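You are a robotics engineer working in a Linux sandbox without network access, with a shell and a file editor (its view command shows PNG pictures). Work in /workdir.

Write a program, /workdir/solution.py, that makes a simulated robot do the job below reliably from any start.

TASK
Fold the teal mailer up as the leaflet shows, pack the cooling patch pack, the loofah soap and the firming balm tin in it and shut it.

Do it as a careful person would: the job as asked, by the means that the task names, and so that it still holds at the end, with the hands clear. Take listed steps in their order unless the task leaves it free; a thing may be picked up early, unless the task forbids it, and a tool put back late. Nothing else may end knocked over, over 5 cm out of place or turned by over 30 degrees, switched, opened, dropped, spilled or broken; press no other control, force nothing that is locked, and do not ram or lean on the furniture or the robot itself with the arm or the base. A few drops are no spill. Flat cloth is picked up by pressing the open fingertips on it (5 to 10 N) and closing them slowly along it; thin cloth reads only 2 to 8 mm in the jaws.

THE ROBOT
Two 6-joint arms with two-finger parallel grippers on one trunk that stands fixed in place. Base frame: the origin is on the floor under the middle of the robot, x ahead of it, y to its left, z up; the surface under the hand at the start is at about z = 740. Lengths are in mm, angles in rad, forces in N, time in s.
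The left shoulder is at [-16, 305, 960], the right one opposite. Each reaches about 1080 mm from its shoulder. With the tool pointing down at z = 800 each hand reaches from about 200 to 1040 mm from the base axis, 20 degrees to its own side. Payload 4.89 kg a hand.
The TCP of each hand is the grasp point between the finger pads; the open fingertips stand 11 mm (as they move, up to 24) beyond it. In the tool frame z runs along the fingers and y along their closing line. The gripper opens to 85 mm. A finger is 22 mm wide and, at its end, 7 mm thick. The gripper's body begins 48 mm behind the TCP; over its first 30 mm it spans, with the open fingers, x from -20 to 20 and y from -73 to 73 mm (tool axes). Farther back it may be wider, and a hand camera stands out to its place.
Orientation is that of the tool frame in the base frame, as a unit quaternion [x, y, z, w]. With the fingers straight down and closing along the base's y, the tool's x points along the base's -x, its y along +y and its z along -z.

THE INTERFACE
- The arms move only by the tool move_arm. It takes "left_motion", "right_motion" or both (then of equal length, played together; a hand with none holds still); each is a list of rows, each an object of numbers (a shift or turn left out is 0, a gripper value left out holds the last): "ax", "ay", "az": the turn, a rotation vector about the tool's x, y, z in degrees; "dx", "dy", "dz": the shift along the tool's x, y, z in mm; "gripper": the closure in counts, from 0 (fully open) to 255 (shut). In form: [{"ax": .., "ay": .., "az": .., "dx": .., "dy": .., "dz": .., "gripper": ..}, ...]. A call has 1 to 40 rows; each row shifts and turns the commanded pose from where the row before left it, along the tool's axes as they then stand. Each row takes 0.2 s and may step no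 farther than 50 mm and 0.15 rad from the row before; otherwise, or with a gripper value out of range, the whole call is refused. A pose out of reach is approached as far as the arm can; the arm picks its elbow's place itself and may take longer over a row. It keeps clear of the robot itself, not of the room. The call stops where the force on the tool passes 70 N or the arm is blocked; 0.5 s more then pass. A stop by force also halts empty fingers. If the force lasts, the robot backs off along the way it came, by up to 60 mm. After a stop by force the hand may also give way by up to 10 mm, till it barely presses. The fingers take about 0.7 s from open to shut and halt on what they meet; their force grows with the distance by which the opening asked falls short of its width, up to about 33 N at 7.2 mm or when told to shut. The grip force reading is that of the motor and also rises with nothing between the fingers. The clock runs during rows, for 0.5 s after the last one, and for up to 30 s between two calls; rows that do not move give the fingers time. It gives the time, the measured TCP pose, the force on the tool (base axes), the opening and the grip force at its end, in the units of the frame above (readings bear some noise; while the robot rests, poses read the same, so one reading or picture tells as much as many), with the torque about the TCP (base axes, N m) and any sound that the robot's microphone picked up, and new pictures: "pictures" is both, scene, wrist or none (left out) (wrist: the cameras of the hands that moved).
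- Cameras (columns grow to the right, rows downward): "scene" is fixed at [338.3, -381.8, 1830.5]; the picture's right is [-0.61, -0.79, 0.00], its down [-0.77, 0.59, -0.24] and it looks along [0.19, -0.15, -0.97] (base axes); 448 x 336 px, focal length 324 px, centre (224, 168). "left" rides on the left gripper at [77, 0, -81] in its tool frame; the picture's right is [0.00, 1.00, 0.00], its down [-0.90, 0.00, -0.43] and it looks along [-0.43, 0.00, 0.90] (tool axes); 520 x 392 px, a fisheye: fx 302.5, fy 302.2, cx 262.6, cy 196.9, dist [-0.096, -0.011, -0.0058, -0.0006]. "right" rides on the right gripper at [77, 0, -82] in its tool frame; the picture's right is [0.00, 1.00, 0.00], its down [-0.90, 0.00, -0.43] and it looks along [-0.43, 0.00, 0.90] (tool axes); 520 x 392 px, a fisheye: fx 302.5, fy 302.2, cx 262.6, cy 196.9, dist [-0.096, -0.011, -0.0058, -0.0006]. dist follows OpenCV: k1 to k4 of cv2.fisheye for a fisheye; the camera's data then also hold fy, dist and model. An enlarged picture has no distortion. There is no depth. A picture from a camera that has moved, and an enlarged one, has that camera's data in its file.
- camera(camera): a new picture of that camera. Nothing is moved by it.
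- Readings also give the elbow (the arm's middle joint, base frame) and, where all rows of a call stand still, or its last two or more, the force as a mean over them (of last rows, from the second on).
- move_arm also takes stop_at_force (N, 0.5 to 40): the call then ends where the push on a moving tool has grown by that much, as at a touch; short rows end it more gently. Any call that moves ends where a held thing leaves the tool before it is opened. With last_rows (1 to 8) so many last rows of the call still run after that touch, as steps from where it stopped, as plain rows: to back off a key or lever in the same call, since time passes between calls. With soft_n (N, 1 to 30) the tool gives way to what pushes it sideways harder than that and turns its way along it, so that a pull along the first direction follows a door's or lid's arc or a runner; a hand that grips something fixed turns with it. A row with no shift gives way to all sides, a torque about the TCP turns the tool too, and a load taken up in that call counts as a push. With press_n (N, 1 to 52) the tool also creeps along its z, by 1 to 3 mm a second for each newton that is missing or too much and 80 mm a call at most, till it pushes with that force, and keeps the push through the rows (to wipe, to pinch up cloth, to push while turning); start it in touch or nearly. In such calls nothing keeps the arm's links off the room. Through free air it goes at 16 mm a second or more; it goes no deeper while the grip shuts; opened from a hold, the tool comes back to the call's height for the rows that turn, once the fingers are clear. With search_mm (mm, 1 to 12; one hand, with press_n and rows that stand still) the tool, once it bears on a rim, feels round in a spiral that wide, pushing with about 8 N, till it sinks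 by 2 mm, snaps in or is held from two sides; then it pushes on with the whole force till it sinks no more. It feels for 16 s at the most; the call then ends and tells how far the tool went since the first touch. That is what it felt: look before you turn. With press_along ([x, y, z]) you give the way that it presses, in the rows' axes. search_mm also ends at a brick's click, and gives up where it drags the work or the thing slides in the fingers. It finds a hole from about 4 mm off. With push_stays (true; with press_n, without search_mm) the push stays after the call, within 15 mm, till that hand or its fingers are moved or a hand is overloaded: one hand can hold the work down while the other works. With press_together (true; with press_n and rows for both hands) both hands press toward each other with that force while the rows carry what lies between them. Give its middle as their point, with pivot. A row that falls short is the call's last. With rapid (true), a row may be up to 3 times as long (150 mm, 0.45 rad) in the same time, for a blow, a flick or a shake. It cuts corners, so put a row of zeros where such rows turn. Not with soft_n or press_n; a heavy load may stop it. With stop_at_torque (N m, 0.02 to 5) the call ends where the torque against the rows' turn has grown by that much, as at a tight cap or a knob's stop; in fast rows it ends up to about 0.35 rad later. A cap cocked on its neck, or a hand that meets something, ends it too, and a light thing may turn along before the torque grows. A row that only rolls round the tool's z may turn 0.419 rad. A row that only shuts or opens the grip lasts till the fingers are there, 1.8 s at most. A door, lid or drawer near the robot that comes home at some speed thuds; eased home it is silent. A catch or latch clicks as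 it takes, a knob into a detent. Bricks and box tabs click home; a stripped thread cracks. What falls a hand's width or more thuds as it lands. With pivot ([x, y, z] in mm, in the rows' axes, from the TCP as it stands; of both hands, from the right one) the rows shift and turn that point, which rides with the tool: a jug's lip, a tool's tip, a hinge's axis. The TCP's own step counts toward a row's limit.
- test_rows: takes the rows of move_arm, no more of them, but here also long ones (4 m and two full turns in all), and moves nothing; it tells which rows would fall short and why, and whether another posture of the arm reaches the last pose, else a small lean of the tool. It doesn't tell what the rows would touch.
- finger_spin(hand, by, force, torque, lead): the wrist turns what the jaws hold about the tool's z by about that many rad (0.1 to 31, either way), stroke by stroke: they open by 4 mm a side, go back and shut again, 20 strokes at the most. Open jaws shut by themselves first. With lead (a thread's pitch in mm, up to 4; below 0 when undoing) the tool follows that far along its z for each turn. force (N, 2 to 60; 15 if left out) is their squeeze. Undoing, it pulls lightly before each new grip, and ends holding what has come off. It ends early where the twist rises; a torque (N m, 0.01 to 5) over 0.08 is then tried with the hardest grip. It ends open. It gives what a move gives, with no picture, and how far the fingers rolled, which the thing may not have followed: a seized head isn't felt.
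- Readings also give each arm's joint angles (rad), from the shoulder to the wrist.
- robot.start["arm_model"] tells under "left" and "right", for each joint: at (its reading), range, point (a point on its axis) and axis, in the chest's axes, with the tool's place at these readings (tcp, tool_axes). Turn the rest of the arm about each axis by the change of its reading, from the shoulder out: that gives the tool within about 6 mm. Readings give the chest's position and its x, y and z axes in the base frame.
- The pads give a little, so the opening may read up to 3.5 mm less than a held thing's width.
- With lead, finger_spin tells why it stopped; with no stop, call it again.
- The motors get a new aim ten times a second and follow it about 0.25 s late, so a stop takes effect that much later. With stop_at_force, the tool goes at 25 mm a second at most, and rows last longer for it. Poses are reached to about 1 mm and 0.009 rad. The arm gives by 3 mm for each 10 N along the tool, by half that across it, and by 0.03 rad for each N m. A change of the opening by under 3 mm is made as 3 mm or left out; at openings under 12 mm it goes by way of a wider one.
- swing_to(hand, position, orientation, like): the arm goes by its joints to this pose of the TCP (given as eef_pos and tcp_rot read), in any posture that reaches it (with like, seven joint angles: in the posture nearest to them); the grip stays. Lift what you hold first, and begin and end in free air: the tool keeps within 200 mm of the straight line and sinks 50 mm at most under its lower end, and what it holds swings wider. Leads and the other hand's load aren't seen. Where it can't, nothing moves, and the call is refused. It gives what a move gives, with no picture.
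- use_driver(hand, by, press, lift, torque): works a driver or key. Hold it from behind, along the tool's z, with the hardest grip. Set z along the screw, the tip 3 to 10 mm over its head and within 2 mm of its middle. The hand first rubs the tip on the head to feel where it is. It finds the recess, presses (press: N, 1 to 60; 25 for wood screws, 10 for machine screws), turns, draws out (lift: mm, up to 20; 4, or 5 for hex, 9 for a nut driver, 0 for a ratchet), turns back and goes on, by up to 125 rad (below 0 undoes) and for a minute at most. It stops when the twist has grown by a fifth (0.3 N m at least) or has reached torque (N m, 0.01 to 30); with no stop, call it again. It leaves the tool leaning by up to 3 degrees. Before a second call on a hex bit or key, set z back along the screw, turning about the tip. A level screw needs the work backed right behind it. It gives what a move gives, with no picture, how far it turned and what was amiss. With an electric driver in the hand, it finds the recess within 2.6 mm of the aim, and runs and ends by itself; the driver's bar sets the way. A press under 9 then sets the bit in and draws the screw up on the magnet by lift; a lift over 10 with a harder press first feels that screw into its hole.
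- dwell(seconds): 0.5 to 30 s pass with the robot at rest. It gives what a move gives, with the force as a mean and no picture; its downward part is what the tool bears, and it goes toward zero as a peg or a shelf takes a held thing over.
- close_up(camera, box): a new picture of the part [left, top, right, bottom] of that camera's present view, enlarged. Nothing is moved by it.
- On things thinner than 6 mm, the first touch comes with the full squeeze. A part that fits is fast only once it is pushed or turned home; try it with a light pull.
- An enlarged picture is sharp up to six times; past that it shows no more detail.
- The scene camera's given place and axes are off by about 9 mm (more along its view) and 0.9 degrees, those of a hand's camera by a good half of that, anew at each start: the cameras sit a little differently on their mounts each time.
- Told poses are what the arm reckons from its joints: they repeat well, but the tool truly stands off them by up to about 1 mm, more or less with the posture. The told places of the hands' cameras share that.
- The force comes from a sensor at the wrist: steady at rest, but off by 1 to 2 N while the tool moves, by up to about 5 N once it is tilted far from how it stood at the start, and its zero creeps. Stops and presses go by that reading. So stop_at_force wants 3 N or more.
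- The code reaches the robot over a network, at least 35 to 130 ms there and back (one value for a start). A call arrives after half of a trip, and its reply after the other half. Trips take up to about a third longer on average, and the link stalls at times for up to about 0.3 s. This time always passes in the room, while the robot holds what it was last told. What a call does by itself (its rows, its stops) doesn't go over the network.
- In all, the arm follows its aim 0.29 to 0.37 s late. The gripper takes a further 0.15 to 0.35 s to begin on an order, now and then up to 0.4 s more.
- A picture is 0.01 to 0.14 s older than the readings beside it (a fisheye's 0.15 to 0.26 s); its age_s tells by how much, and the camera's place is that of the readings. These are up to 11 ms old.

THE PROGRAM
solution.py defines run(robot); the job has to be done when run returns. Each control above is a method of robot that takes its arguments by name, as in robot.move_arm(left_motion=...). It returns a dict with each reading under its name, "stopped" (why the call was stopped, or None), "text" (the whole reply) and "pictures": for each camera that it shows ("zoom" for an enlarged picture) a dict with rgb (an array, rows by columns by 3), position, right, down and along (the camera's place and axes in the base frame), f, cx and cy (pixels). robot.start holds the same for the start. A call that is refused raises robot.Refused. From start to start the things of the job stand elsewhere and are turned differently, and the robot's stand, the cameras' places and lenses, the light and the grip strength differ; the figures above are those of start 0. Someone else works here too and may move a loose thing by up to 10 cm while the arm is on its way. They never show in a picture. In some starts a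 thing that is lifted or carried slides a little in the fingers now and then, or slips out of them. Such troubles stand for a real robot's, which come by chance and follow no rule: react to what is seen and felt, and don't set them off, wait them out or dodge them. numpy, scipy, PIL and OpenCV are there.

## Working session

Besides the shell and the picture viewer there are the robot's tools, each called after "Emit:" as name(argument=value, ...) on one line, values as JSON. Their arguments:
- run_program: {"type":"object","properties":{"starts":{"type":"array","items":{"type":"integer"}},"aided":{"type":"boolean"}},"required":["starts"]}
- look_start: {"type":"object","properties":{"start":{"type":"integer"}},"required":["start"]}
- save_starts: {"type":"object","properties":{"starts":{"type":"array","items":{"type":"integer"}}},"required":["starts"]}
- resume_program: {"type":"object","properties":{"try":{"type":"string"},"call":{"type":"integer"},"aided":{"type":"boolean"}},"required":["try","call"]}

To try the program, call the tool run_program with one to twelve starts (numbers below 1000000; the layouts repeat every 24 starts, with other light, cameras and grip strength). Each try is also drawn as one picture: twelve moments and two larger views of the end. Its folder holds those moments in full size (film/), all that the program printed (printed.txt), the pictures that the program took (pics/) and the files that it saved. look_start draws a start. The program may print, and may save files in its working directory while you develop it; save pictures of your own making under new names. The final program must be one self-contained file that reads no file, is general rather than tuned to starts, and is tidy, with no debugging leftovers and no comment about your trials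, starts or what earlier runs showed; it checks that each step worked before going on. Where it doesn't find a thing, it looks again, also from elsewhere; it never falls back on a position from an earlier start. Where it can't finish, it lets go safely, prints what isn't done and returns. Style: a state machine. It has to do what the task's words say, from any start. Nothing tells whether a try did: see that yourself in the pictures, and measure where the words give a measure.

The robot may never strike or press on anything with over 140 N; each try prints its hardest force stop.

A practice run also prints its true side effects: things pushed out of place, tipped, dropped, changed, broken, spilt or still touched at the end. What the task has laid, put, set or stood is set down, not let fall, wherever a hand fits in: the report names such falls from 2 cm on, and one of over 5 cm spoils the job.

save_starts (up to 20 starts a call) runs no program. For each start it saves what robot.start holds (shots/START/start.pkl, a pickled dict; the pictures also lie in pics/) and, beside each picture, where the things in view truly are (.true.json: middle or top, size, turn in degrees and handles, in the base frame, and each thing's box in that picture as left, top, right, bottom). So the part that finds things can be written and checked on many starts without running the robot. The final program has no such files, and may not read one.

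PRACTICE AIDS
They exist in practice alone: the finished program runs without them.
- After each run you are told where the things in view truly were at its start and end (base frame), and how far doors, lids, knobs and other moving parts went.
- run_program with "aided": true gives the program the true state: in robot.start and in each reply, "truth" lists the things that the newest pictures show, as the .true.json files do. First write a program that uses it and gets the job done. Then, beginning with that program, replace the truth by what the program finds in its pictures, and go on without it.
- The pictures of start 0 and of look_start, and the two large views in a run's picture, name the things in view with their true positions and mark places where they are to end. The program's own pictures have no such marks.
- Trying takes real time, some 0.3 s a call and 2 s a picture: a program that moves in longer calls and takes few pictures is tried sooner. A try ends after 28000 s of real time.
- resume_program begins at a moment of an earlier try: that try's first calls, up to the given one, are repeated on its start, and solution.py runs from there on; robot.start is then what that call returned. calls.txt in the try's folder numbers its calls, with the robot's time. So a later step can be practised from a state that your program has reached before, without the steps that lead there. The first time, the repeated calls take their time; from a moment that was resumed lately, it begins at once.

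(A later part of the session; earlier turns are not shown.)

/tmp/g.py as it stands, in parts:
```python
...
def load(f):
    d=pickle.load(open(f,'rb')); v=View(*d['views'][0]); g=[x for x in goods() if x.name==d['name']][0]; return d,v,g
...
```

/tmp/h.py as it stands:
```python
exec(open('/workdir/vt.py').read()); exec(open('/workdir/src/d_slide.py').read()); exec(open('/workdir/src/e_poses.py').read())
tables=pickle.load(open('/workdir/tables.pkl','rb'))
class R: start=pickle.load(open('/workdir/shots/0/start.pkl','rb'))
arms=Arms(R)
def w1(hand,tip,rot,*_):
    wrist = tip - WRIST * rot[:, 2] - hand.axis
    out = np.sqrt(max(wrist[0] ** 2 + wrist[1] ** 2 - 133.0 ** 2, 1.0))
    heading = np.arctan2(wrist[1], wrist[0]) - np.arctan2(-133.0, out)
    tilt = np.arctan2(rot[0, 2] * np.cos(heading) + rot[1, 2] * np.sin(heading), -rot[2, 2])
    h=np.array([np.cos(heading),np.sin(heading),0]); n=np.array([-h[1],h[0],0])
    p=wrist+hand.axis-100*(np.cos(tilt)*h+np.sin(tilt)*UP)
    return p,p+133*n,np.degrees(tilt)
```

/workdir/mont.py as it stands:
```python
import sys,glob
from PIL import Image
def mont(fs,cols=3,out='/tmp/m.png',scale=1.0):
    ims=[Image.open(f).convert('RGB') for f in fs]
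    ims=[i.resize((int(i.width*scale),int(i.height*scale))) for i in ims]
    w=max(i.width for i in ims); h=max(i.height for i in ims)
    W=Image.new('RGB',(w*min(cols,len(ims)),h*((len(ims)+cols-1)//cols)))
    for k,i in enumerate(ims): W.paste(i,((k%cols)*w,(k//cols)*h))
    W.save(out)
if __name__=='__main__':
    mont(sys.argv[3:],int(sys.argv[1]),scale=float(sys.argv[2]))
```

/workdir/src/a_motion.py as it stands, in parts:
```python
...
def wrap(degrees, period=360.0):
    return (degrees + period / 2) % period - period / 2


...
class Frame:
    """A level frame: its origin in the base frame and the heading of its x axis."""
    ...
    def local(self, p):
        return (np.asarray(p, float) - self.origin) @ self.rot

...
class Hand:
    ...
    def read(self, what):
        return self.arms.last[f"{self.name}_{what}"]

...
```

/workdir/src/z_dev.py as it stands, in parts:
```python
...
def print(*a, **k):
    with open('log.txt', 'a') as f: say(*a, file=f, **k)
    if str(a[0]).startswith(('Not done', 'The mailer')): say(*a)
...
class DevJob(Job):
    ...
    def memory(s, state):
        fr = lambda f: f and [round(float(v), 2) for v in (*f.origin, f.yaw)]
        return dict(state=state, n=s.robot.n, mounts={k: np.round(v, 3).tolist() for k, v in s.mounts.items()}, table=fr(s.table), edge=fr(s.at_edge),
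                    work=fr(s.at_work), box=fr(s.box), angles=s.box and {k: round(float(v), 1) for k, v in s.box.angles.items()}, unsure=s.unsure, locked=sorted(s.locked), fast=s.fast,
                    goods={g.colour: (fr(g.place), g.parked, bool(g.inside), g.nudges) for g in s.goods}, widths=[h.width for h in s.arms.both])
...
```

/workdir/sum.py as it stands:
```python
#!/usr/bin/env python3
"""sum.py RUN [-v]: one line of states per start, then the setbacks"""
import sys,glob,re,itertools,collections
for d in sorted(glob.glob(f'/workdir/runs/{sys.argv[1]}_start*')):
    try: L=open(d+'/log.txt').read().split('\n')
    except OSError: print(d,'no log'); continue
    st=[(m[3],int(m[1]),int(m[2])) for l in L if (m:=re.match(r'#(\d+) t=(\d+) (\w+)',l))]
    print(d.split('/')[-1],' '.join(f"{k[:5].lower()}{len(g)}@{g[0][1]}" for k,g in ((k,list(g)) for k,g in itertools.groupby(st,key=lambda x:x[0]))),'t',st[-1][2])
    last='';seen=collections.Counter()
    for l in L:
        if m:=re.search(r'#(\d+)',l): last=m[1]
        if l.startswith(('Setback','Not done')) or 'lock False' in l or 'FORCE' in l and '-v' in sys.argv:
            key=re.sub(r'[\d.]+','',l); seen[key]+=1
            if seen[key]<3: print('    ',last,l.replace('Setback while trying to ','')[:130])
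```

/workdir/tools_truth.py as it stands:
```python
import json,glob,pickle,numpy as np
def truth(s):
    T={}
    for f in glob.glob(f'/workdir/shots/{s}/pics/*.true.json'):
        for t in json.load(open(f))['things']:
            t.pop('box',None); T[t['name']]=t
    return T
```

```bash
cd /workdir && python3 -c "
import pickle,numpy as np
s=pickle.load(open('shots/3/start.pkl','rb'))
for h in ('left','right'):
    m=s['arm_model'][h]
    print(h, type(m), m.keys() if isinstance(m,dict) else '')
    print(m)
print({k:v for k,v in s.items() if k not in ('pictures','arm_model','text','truth')})
"; ./sum.py 051; ls runs/051_start3; sed -n 300,312p src/f_job.py
```

```text
left <class 'dict'> dict_keys(['at', 'range', 'point', 'axis', 'slides', 'tcp', 'tool_axes'])
{'at': [0.20892, 0.30997, 0.0, 1.58563, 1.89665, 1.57132, 0.20839], 'range': [[-2.96706, 2.96706], [-1.65806, 1.95477], [0.0, 0.0], [0.03491, 2.86234], [-1.15192, 4.76475], [-2.96706, 2.96706], [-3.05433, 3.05433]], 'point': [[60.0, 420.0, 0.0], [31.4, 285.0, 0.0], [31.4, 285.0, 0.0], [185.4, 386.3, 404.7], [548.8, 309.2, 279.6], [522.4, 185.0, 279.6], [620.4, 164.2, 179.7]], 'axis': [[0.0, 0.0, -1.0], [0.2074, 0.9783, 0.0], [0.0, 0.0, 0.0], [0.2074, 0.9783, 0.0], [-0.2074, -0.9783, 0.0], [0.9783, -0.2074, 0.001], [-0.0011, -0.0002, 1.0]], 'slides': [False, False, False, False, False, False, False], 'tcp': [620.5, 164.3, 37.7], 'tool_axes': [[-1.0, 0.0006, -0.0011], [0.0006, 1.0, 0.0002], [0.0011, 0.0002, -1.0]]}
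right <class 'dict'> dict_keys(['at', 'range', 'point', 'axis', 'slides', 'tcp', 'tool_axes'])
{'at': [-0.03019, 0.02775, 0.0, 1.7099, 1.73782, 1.57027, -0.03037], 'range': [[-2.96706, 2.96706], [-1.65806, 1.95477], [0.0, 0.0], [0.03491, 2.86234], [-1.15192, 4.76475], [-2.96706, 2.96706], [-3.05433, 3.05433]], 'point': [[60.0, -420.0, 0.0], [64.2, -282.1, 0.0], [64.2, -282.1, 0.0], [72.0, -413.4, 424.8], [458.4, -425.0, 359.7], [462.2, -298.1, 359.7], [562.2, -301.1, 259.8]], 'axis': [[0.0, 0.0, 1.0], [0.0302, 0.9995, 0.0], [0.0, 0.0, 0.0], [0.0302, 0.9995, 0.0], [-0.0302, -0.9995, 0.0], [-0.9995, 0.0302, -0.0002], [0.0002, 0.0006, -1.0]], 'slides': [False, False, False, False, False, False, False], 'tcp': [562.2, -301.0, 117.7], 'tool_axes': [[-1.0, -0.0001, -0.0002], [-0.0001, 1.0, 0.0006], [0.0002, 0.0006, -1.0]]}
{'stopped': None, 'clock': 0.0, 'left_eef_pos': [620.4, 164.3, 997.5], 'left_tcp_rot': [0.0, 1.0, 0.0, 0.001], 'left_wrist_force': [0.0, 0.0, 0.0], 'left_wrist_torque': [0.0, 0.0, 0.0], 'left_grip_width': 85.3, 'left_grip_force': 0.1, 'left_joint angles': [0.209, 0.311, 0.0, 1.587, 1.897, 1.571, 0.208], 'left_elbow': [184.9, 385.9, 1365.1], 'right_eef_pos': [562.1, -301.1, 1077.5], 'right_tcp_rot': [0.0, 1.0, 0.0, 0.0], 'right_wrist_force': [0.0, 0.0, 0.0], 'right_wrist_torque': [0.0, 0.0, 0.0], 'right_grip_width': 85.3, 'right_grip_force': 0.1, 'right_joint angles': [-0.03, 0.028, 0.0, 1.71, 1.738, 1.571, -0.03], 'right_elbow': [72.0, -412.9, 1384.9], 'chest position': [0.0, -0.0, 960.0], 'chest axes': [[1.0, 0.0, 0.0], [0.0, 1.0, 0.0], [0.0, 0.0, 1.0]]}
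051_start14 surve1@0 clear3@12 slide4@35 lift_2@69 front2@85 back_2@97 drag2@112 ears7@122 t 482
     146 fold the four ears in: a pose is out of reach
     158 fold the four ears in: a pose is out of reach
     213 Not done: fold the four ears in; roll both sides over till they lock; pack the goods; fold the lid's wings in; bend the flap; shut
051_start17 surve1@0 clear3@12 slide4@33 lift_2@65 front2@81 back_2@93 drag2@108 ears3@118 sides3@150 pack22@211 wings3@351 flap2@378 lid2@393 t 888
     214 pack the goods: the mailer doesn't look as it should
     219 pack the goods: the mailer doesn't look as it should
051_start18 surve1@0 clear3@12 slide6@32 lift_2@72 front2@88 back_2@100 drag2@115 ears3@125 sides3@157 pack6@212 wings3@271 flap2@298 lid2@313 t 790
051_start2 surve1@0 clear3@12 slide5@32 lift_2@65 front2@81 back_2@93 drag2@108 ears3@118 sides7@150 t 545
     187   lock False 0
     209 roll both sides over till they lock: the mailer doesn't look as it should
     212 roll both sides over till they lock: the mailer doesn't look as it should
     217 roll both sides over till they lock: stopped in row 4 (right hand): the force on the tool passed its limit at 101 N (the readings 
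     229 Not done: roll both sides over till they lock; pack the goods; fold the lid's wings in; bend the flap; shut the lid
051_start20 surve1@0 clear3@12 slide4@33 lift_2@67 front2@83 back_2@95 drag2@110 ears3@120 sides7@152 t 1126
     189   lock False 0
     211   lock False 0
     431 Not done: roll both sides over till they lock; pack the goods; fold the lid's wings in; bend the flap; shut the lid
051_start21 surve1@0 clear2@12 slide4@22 lift_2@51 front2@67 back_4@79 t 316
     85 fold the back wall up: row 1 steps farther than a row can; nothing moved
     102 fold the back wall up: a pose is out of reach
     118 fold the back wall up: a pose is out of reach
     139 Not done: fold the back wall up; move the mailer clear of the table's edge; fold the four ears in; roll both sides over till they 
051_start3 surve1@0 clear3@12 slide9@34 lift_2@103 front2@119 back_4@131 t 458
     38 slide the blank to the table's edge: stopped in row 20 (left hand): the arm was blocked (forearm on something outside); the comman
     46 slide the blank to the table's edge: stopped in row 20 (left hand): the arm was blocked (forearm on something outside); the comman
     137 fold the back wall up: a pose is out of reach
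     153 fold the back wall up: a pose is out of reach
     190 Not done: fold the back wall up; move the mailer clear of the table's edge; fold the four ears in; roll both sides over till they 
051_start4 surve1@0 clear3@12 slide5@32 lift_2@66 front2@82 back_2@94 drag2@109 ears3@119 sides7@151 t 620
     189   lock False 0
     211 roll both sides over till they lock: the mailer doesn't look as it should
     216 roll both sides over till they lock: stopped in row 4 (right hand): the force on the tool passed its limit at 100 N (the readings 
     227 roll both sides over till they lock: stopped in row 4 (right hand): the force on the tool passed its limit at 79 N (the readings a
     249 Not done: roll both sides over till they lock; pack the goods; fold the lid's wings in; bend the flap; shut the lid
cal_010.pkl
cal_103.pkl
calls.txt
film
film.png
goodblue_012.pkl
goodblue_015.pkl
goodpurple_012.pkl
goodyellow_012.pkl
goodyellow_026.pkl
log.txt
memory.txt
pics
printed.txt
rec_106.pkl
rec_119.pkl
rec_131.pkl
rec_147.pkl
rec_163.pkl
rec_179.pkl
solution.py
            return State.SLIDE
        self.expect({"back wall": 39})
        press, under = on_overhang(box), behind_lid(box, 10)
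        lever = -self.table.local(press[0])[1] - TIP_HALF[1]
        outside = shifted(under, box, (-100, 0, 10))
        self.arms.move({left: [shifted(outside, box, 80 * UP), outside],
                        right: [shifted(press, box, 80 * UP), shifted(press, box, 8 * UP)]}, {left: SHUT, right: SHUT})
        right.move([shifted(press, box, -(0.42 * lever + 1.5) * UP)], step=4)
        left.move([under], step=25)
        right.move([shifted(press, box, 5 * UP)], step=4)
        right.pin(on_base(box), 30)
        left.move([behind_lid(box, a) for a in (*span(10, 100, 6), *span(100, 42, 8))], step=25)
        left.move([drawn_back(behind_lid(box, 42), 70), beside(box, -1)])
```

```bash
cd /workdir && sed -n 1,60p runs/051_start3/log.txt | cut -c1-220; sed -n 30,50p runs/051_start3/calls.txt | cut -c1-250
```

```text
#0 t=0 SURVEY
  #10 see at [765.8 -59.4] -153.6 n=593 0.98 err [-0.1 -0.6] 0.4
  mount right [1.12, -1.0, -2.82, 0.07, 0.16, 0.04] 3
  #12 purple 0.28 None None
  #12 purple 0.60 [1011.7 -320.4] 0 err [ 2.7 -2.4] 0 z 749.0
  #12 purple 0.65 [1010.8 -319.3] 0 err [ 1.8 -1.3] 0 z 749.0
  #12 purple 0.70 [1011.1 -318.1] 0 err [ 2.1 -0.1] 0 z 749.0
  #12 purple 0.67 [1010.6 -318.4] 0 err [ 1.6 -0.4] 0 z 749.0
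  #12 blue 0.58 [608.1 189.9] -84 err [-1.9  1.9] -1 z 749.0
  #12 blue 0.61 [612.2 182.9] -84 err [ 2.2 -5.1] -1 z 749.0
  #12 blue 0.23 None None
  #12 blue 0.64 [608.2 189.9] -84 err [-1.8  1.9] -1 z 749.0
  #12 yellow 0.69 [517.9 116.2] 171 err [-2.1  1.2] 0 z 750.0
  #12 yellow 0.58 [522.5 111. ] 171 err [ 2.5 -4. ] 0 z 750.0
  #12 yellow 0.60 [520.2 116.7] 171 err [0.2 1.7] 0 z 750.0
  #12 yellow 0.62 [518.8 116.8] 171 err [-1.2  1.8] 0 z 750.0
  #12 yellow 0.58 [520.1 118. ] 171 err [0.1 3. ] 0 z 750.0
#12 t=19 CLEAR
  #15 blue 0.65 [612.2 188.2] -84 err [2.2 0.2] -1 z 749.0
#23 t=46 CLEAR
  #26 yellow 0.63 [520.5 115. ] 171 err [0.5 0. ] 0 z 750.0
#34 t=70 CLEAR
#34 t=70 SLIDE
  #36 see at [765.9 -59.7] -153.5 n=207 0.99 err [-0.  -0.4] 0.5
   #38 STOP stopped in row 20 (left hand): the arm was blocked (forearm on something outside); the commanded pose is now t
Setback while trying to slide the blank to the table's edge: stopped in row 20 (left hand): the arm was blocked (forearm on something outside); the commanded pose is now the measured one
#41 t=87 SLIDE
  #44 see at [765.7 -59.6] -153.6 n=205 0.98 err [ 0.1 -0.5] 0.4
   #46 STOP stopped in row 20 (left hand): the arm was blocked (forearm on something outside); the commanded pose is now t
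Setback while trying to slide the blank to the table's edge: stopped in row 20 (left hand): the arm was blocked (forearm on something outside); the commanded pose is now the measured one
#49 t=110 SLIDE
  #52 see at [765.8 -59.5] -153.6 n=205 0.98 err [-0.1 -0.6] 0.4
   #54 STOP stopped in row 20 (left hand): the arm was blocked (forearm on something outside); the commanded pose is now t
Setback while trying to slide the blank to the table's edge: stopped in row 20 (left hand): the arm was blocked (forearm on something outside); the commanded pose is now the measured one
#57 t=132 SLIDE
  #60 see at [765.8 -59.6] -153.6 n=206 0.98 err [-0.1 -0.5] 0.4
#65 t=158 SLIDE
  #68 see at [ 687.4 -154.5] -118.9 n=163 0.98 err [-0.6  0.1] 0.1
#72 t=179 SLIDE
  #74 see at [691.8 -89.8] -83.2 n=211 0.98 err [-0.2 -0.2] -0.2
#78 t=195 SLIDE
  #80 see at [551.7 -48. ] -46.0 n=176 0.95 err [-0.2 -0.2] 0.0
#85 t=212 SLIDE
  #88 see at [553.2 -71.6] -38.6 n=164 0.96 err [-0.3 -0.9] 0.4
#93 t=233 SLIDE
  #96 see at [564.9 -83.7] -44.6 n=176 0.97 err [-0.3  0.2] -0.6
  #103 see at [564.2 -84.2] -44.5 n=452 0.98 err [-0.4 -0.7] -0.5
  mount left [-3.92, -0.1, 2.51, -0.02, 0.27, 0.24] 3
#103 t=255 LIFT_BACK
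  #106 see at [565.  -83.9] -44.6 n=305 0.97 err [-0.1  0.1] -0.6
#116 t=293 LIFT_BACK
  #119 see at [565.3 -84.9] -44.9 n=281 0.95 err [0.1 0.3] 0.1 BW37/37
#119 t=297 FRONT_WALL
#128 t=326 FRONT_WALL
  #131 see at [565.9 -85.1] -44.9 n=262 0.90 err [-0.  -0.2] 0.1 FW93/83 BW37/37
#131 t=331 BACK_WALL
   #137 TXT left hand out of reach, approached as far as the arm can: row 27 (row 27: joint 6 at its end (1 is at the shoulder); short by 1.0 mm and 0.122 rad)
Setback while trying to fold the back wall up: a pose is out of reach
   #139 TXT left hand out of reach, approached as far as the arm can: row 4 (row 4: joint 6 at its end (1 is at the shoulder); short by 10.0 mm and 0.017 rad)
   #142 STOP stopped in row 3 (right hand): the held thing left the tool; the commanded pose is now the measured one
30 60.4 s move_arm
31 63.6 s move_arm
32 66.0 s move_arm
33 68.3 s move_arm
34 69.8 s move_arm
35 73.8 s move_arm
36 73.8 s camera
37 77.9 s move_arm
38 82.4 s move_arm
39 84.5 s move_arm
40 86.0 s move_arm
41 87.4 s move_arm
42 91.3 s move_arm
43 95.2 s move_arm
44 95.3 s camera
45 99.4 s move_arm
46 104.9 s move_arm
47 107.1 s move_arm
48 108.6 s move_arm
49 109.9 s move_arm
50 114.0 s move_arm
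```

```bash
cd /workdir && ls runs/051_start3/film shots/3 shots/3/pics; python3 -c "
import json
for t in json.load(open('shots/3/pics/000_scene.true.json')): print(t['name'], t.get('centre'), t.get('size'), t.get('yaw'))
" | grep -v 'teal mailer '; python3 -c "
import json
for l in open('runs/051_start3/memory.txt'):
    m=json.loads(l)
    if m['n']==34: print(m)
" | tail -1
```

```text
runs/051_start3/film:
00_0s.png
01_19s.png
02_42s.png
03_66s.png
04_99s.png
05_129s.png
06_157s.png
07_205s.png
08_261s.png
09_331s.png
10_424s.png
11_503s.png

shots/3:
pics
start.pkl

shots/3/pics:
000_left.json
000_left.png
000_left.true.json
000_right.json
000_right.png
000_right.true.json
000_scene.json
000_scene.png
000_scene.true.json
{'state': 'SLIDE', 'n': 34, 'mounts': {'scene': [0.0, 0.0, 0.0, 0.0, 0.0, 0.0], 'left': [0.0, 0.0, 0.0, 0.0, 0.0, 0.0], 'right': [1.12, -1.0, -2.824, 0.073, 0.156, 0.041]}, 'table': [216.6, 167.08, 740.0, -45.04], 'edge': [571.38, -86.32, 740.0, -45.04], 'work': [661.87, -109.01, 740.0, -61.04], 'box': [765.81, -59.38, 740.0, -153.58], 'angles': {}, 'unsure': [], 'locked': [], 'fast': {}, 'goods': {'purple': [[1011.13, -318.14, 740.0, 0.0], False, False, 0], 'blue': [[584.4, 322.38, 740.0, -10.55], True, False, 0], 'yellow': [[393.44, 258.88, 740.0, 63.84], True, False, 0]}, 'widths': [85.3, 69.0]}Traceback (most recent call last):
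  File "<string>", line 3, in <module>
    for t in json.load(open('shots/3/pics/000_scene.true.json')): print(t['name'], t.get('centre'), t.get('size'), t.get('yaw'))
                                                                        ~^^^^^^^^
TypeError: string indices must be integers, not 'str'
```

View /workdir/runs/051_start3/film.png

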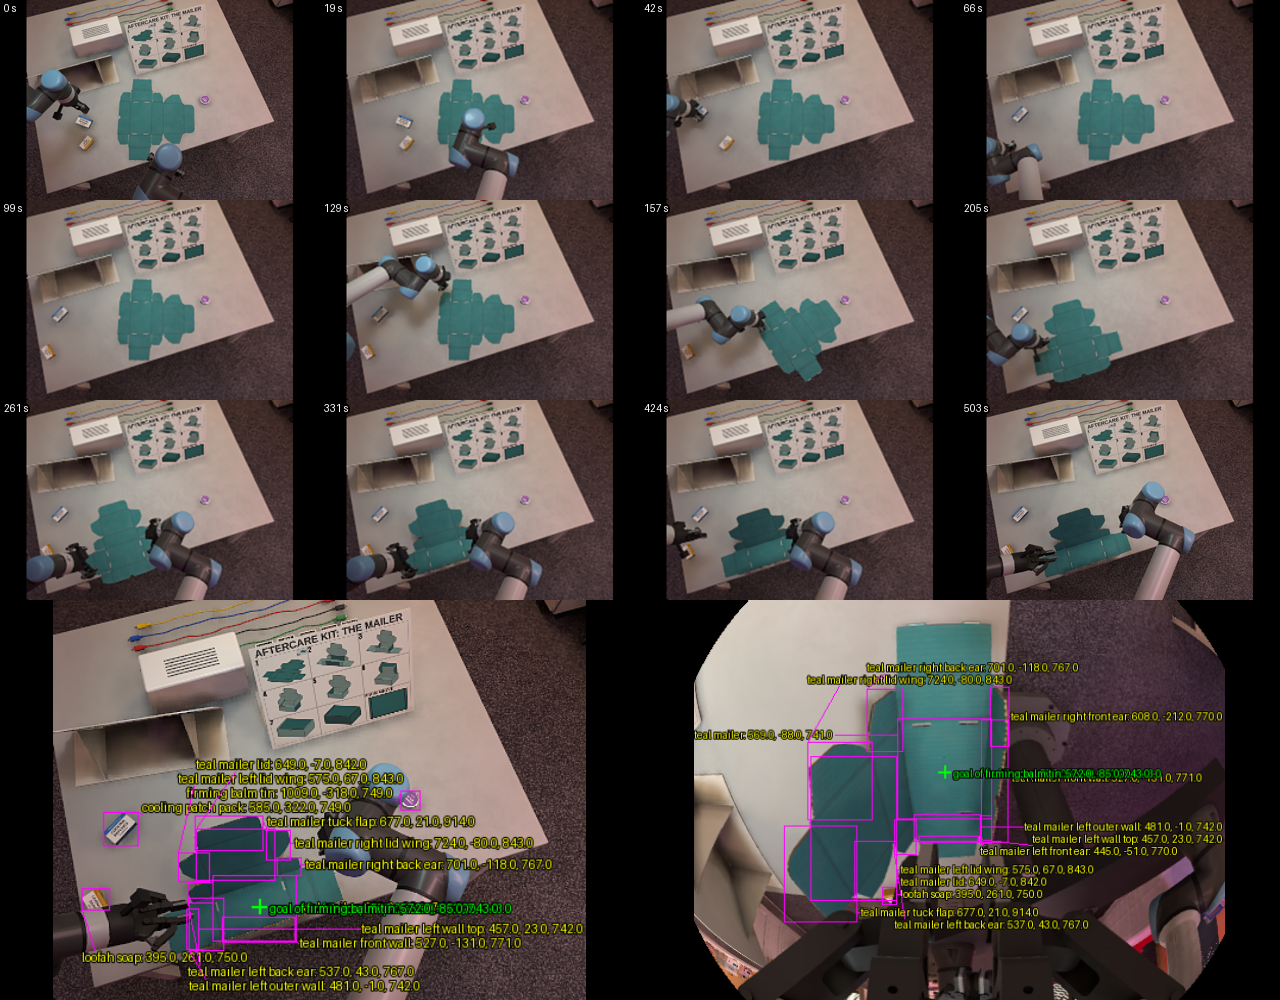

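```bash
cd /workdir && python3 -c "
import json
d=json.load(open('shots/3/pics/000_scene.true.json'))
print(type(d), d.keys())
for t in d[list(d)[0]] if isinstance(d[list(d)[0]],list) else d['things']: 
    if 'teal mailer ' not in t['name']: print(t)
"; cat vt.py; python3 mont.py 2 2 runs/051_start3/film/05_129s.png runs/051_start3/film/06_157s.png
```

```text
<class 'dict'> dict_keys(['time_s', 'things'])
{'name': 'teal mailer', 'centre': [766.0, -60.0, 741.0], 'size': [186.0, 113.0, 3.0], 'yaw': -154.0, 'tilt': 0, 'foot_top_z': [740.0, 743.0], 'box': [172, 169, 211, 228]}
{'name': 'cooling patch pack', 'centre': [610.0, 188.0, 749.0], 'size': [75.0, 46.0, 18.0], 'yaw': -83.0, 'tilt': 0, 'foot_top_z': [740.0, 758.0], 'box': [83, 193, 112, 216]}
{'name': 'loofah soap', 'centre': [520.0, 115.0, 750.0], 'size': [66.0, 44.0, 20.0], 'yaw': 171.0, 'tilt': 0, 'foot_top_z': [740.0, 760.0], 'box': [88, 228, 114, 254]}
{'name': 'firming balm tin', 'centre': [1009.0, -318.0, 749.0], 'size': [49.0, 49.0, 19.0], 'yaw': 73.0, 'tilt': 0, 'foot_top_z': [740.0, 759.0], 'box': [292, 160, 308, 176]}
{'name': 'wiring chart', 'centre': [803.0, 351.0, 873.0], 'size': [420.0, 173.0, 265.0], 'yaw': 135.0, 'tilt': 0, 'foot_top_z': [740.0, 1005.0], 'box': [0, 92, 157, 157]}
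import sys,pickle,time,numpy as np,cv2
sys.path.insert(0,'/workdir')
from tools_truth import truth
import glob
exec(''.join(open(f).read() for f in sorted(glob.glob('/workdir/src/[a-c]_*.py'))))
np.set_printoptions(precision=1,suppress=True,linewidth=200)
def draw(view,m,k=2):
    im=cv2.resize(view.picture['rgb'],None,fx=k,fy=k,interpolation=cv2.INTER_CUBIC)
    for n,(r,s) in m.panels().items():
        cv2.polylines(im,[np.round(16*((view.pixels(at_height(FACES[n],HINGE_Z)@r.T+s)+0.5)*k-0.5)).clip(-3e4,3e4).astype(np.int32)],True,(255,255,0),1,cv2.LINE_AA,4)
    for p in m.skyline(view,3)[3]: cv2.circle(im,tuple(np.round((p+0.5)*k-0.5).astype(int)),2,(255,0,0),-1)
    return im
```

View /tmp/m.png

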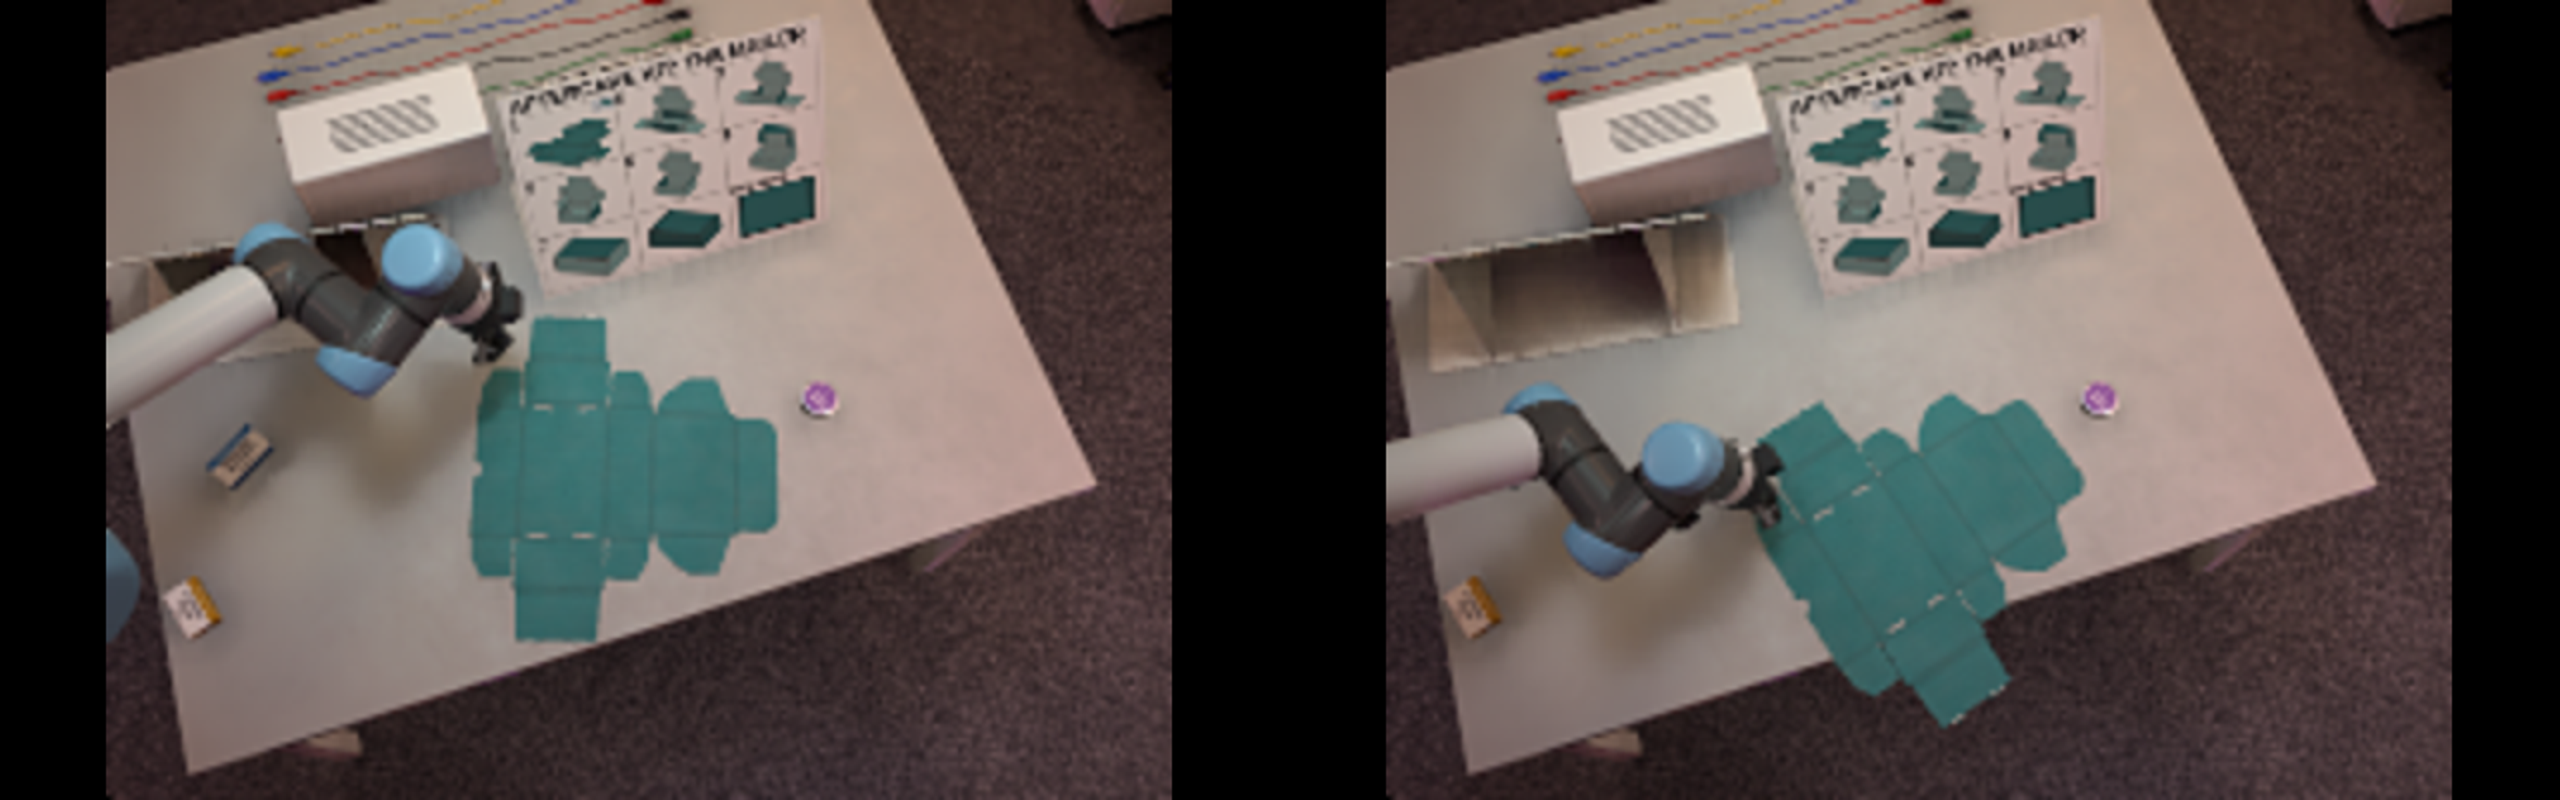

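```bash
cd /workdir
grep -n "out of reach" runs/051_start14/log.txt | head -4 | cut -c1-260; grep -n "out of reach" runs/051_start21/log.txt | head -4 | cut -c1-260
python3 - <<'E'
import json,glob,pickle,numpy as np
exec(open('/tmp/h.py').read())
for s in range(24):
    things={}
    for c in ('scene','left','right'):
        for t in json.load(open(f'shots/{s}/pics/000_{c}.true.json'))['things']:
            if 'teal' not in t['name'] and t['name'] not in('cooling patch pack','loofah soap','firming balm tin'): things[t['name']]=t
    T=tables[s]; T=T if isinstance(T,Frame) else Frame(T[:3],T[3]) if len(T)==4 else Frame(*T)
    print(s,T.origin[:2].round(),round(T.yaw),[(n[:7],T.local(t['centre'])[:2].round().tolist(),t['size'],round(wrap(t['yaw']-T.yaw))) for n,t in things.items()])
E
```

```text
52:   #146 TXT right hand out of reach, approached as far as the arm can: row 4 (row 4: joint 3 at its end (1 is at the shoulder); short by 10.0 mm and 0.0 rad)
53:Setback while trying to fold the four ears in: a pose is out of reach
54:   #151 TXT right hand out of reach, approached as far as the arm can: row 2 (row 2: joint 3 at its end (1 is at the shoulder); short by 18.0 mm and 0.0 rad)
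57:   #158 TXT right hand out of reach, approached as far as the arm can: row 10 (row 10: joint 3 at its end (1 is at the shoulder); short by 13.0 mm and 0.087 rad)
39:   #85 TXT left hand out of reach, approached as far as the arm can: row 28 (row 28: joint 6 at its end (1 is at the shoulder); short by 1.0 mm and 0.122 rad)
41:   #88 TXT left hand out of reach, approached as far as the arm can: row 4 (row 4: joint 6 at its end (1 is at the shoulder); short by 10.0 mm and 0.017 rad)
45:   #102 TXT left hand out of reach, approached as far as the arm can: row 24 (row 24: joint 6 at its end (1 is at the shoulder); short by 1.0 mm and 0.122 rad)
46:Setback while trying to fold the back wall up: a pose is out of reach
0 [323.  96.] -90 []
1 [247. 268.] -45 [('wiring ', [284.0, 553.0], [420.0, 173.0, 265.0], -180)]
2 [415.  53.] -90 []
3 [217. 166.] -45 [('wiring ', [284.0, 545.0], [420.0, 173.0, 265.0], -180)]
4 [369.  -3.] -90 []
5 [195. 261.] -45 []
6 [321.  99.] -90 []
7 [191. 262.] -45 [('wiring ', [267.0, 548.0], [420.0, 173.0, 265.0], -180)]
8 [178. 214.] -45 [('wiring ', [293.0, 540.0], [420.0, 173.0, 265.0], -180)]
9 [191. 396.] -45 [('wiring ', [265.0, 551.0], [420.0, 173.0, 265.0], -180)]
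10 [165. 358.] -45 [('wiring ', [304.0, 548.0], [420.0, 173.0, 265.0], -180)]
11 [317. 111.] -91 []
12 [229. 223.] -45 [('wiring ', [264.0, 547.0], [420.0, 173.0, 265.0], -180)]
13 [321.  92.] -90 [('wiring ', [261.0, 546.0], [420.0, 173.0, 265.0], -180)]
14 [264. 399.] -44 [('wiring ', [272.0, 545.0], [420.0, 173.0, 265.0], 179)]
15 [418. 158.] -90 []
16 [322.  95.] -90 []
17 [300. 294.] -45 [('wiring ', [270.0, 544.0], [420.0, 173.0, 265.0], 180)]
18 [326. 116.] -90 []
19 [323. 108.] -90 []
20 [225. 442.] -45 [('wiring ', [273.0, 544.0], [420.0, 173.0, 265.0], -180)]
21 [187. 190.] -45 [('wiring ', [272.0, 549.0], [420.0, 173.0, 265.0], 180)]
22 [198. 196.] -45 [('wiring ', [264.0, 539.0], [420.0, 173.0, 265.0], -180)]
23 [321. 111.] -90 []
```

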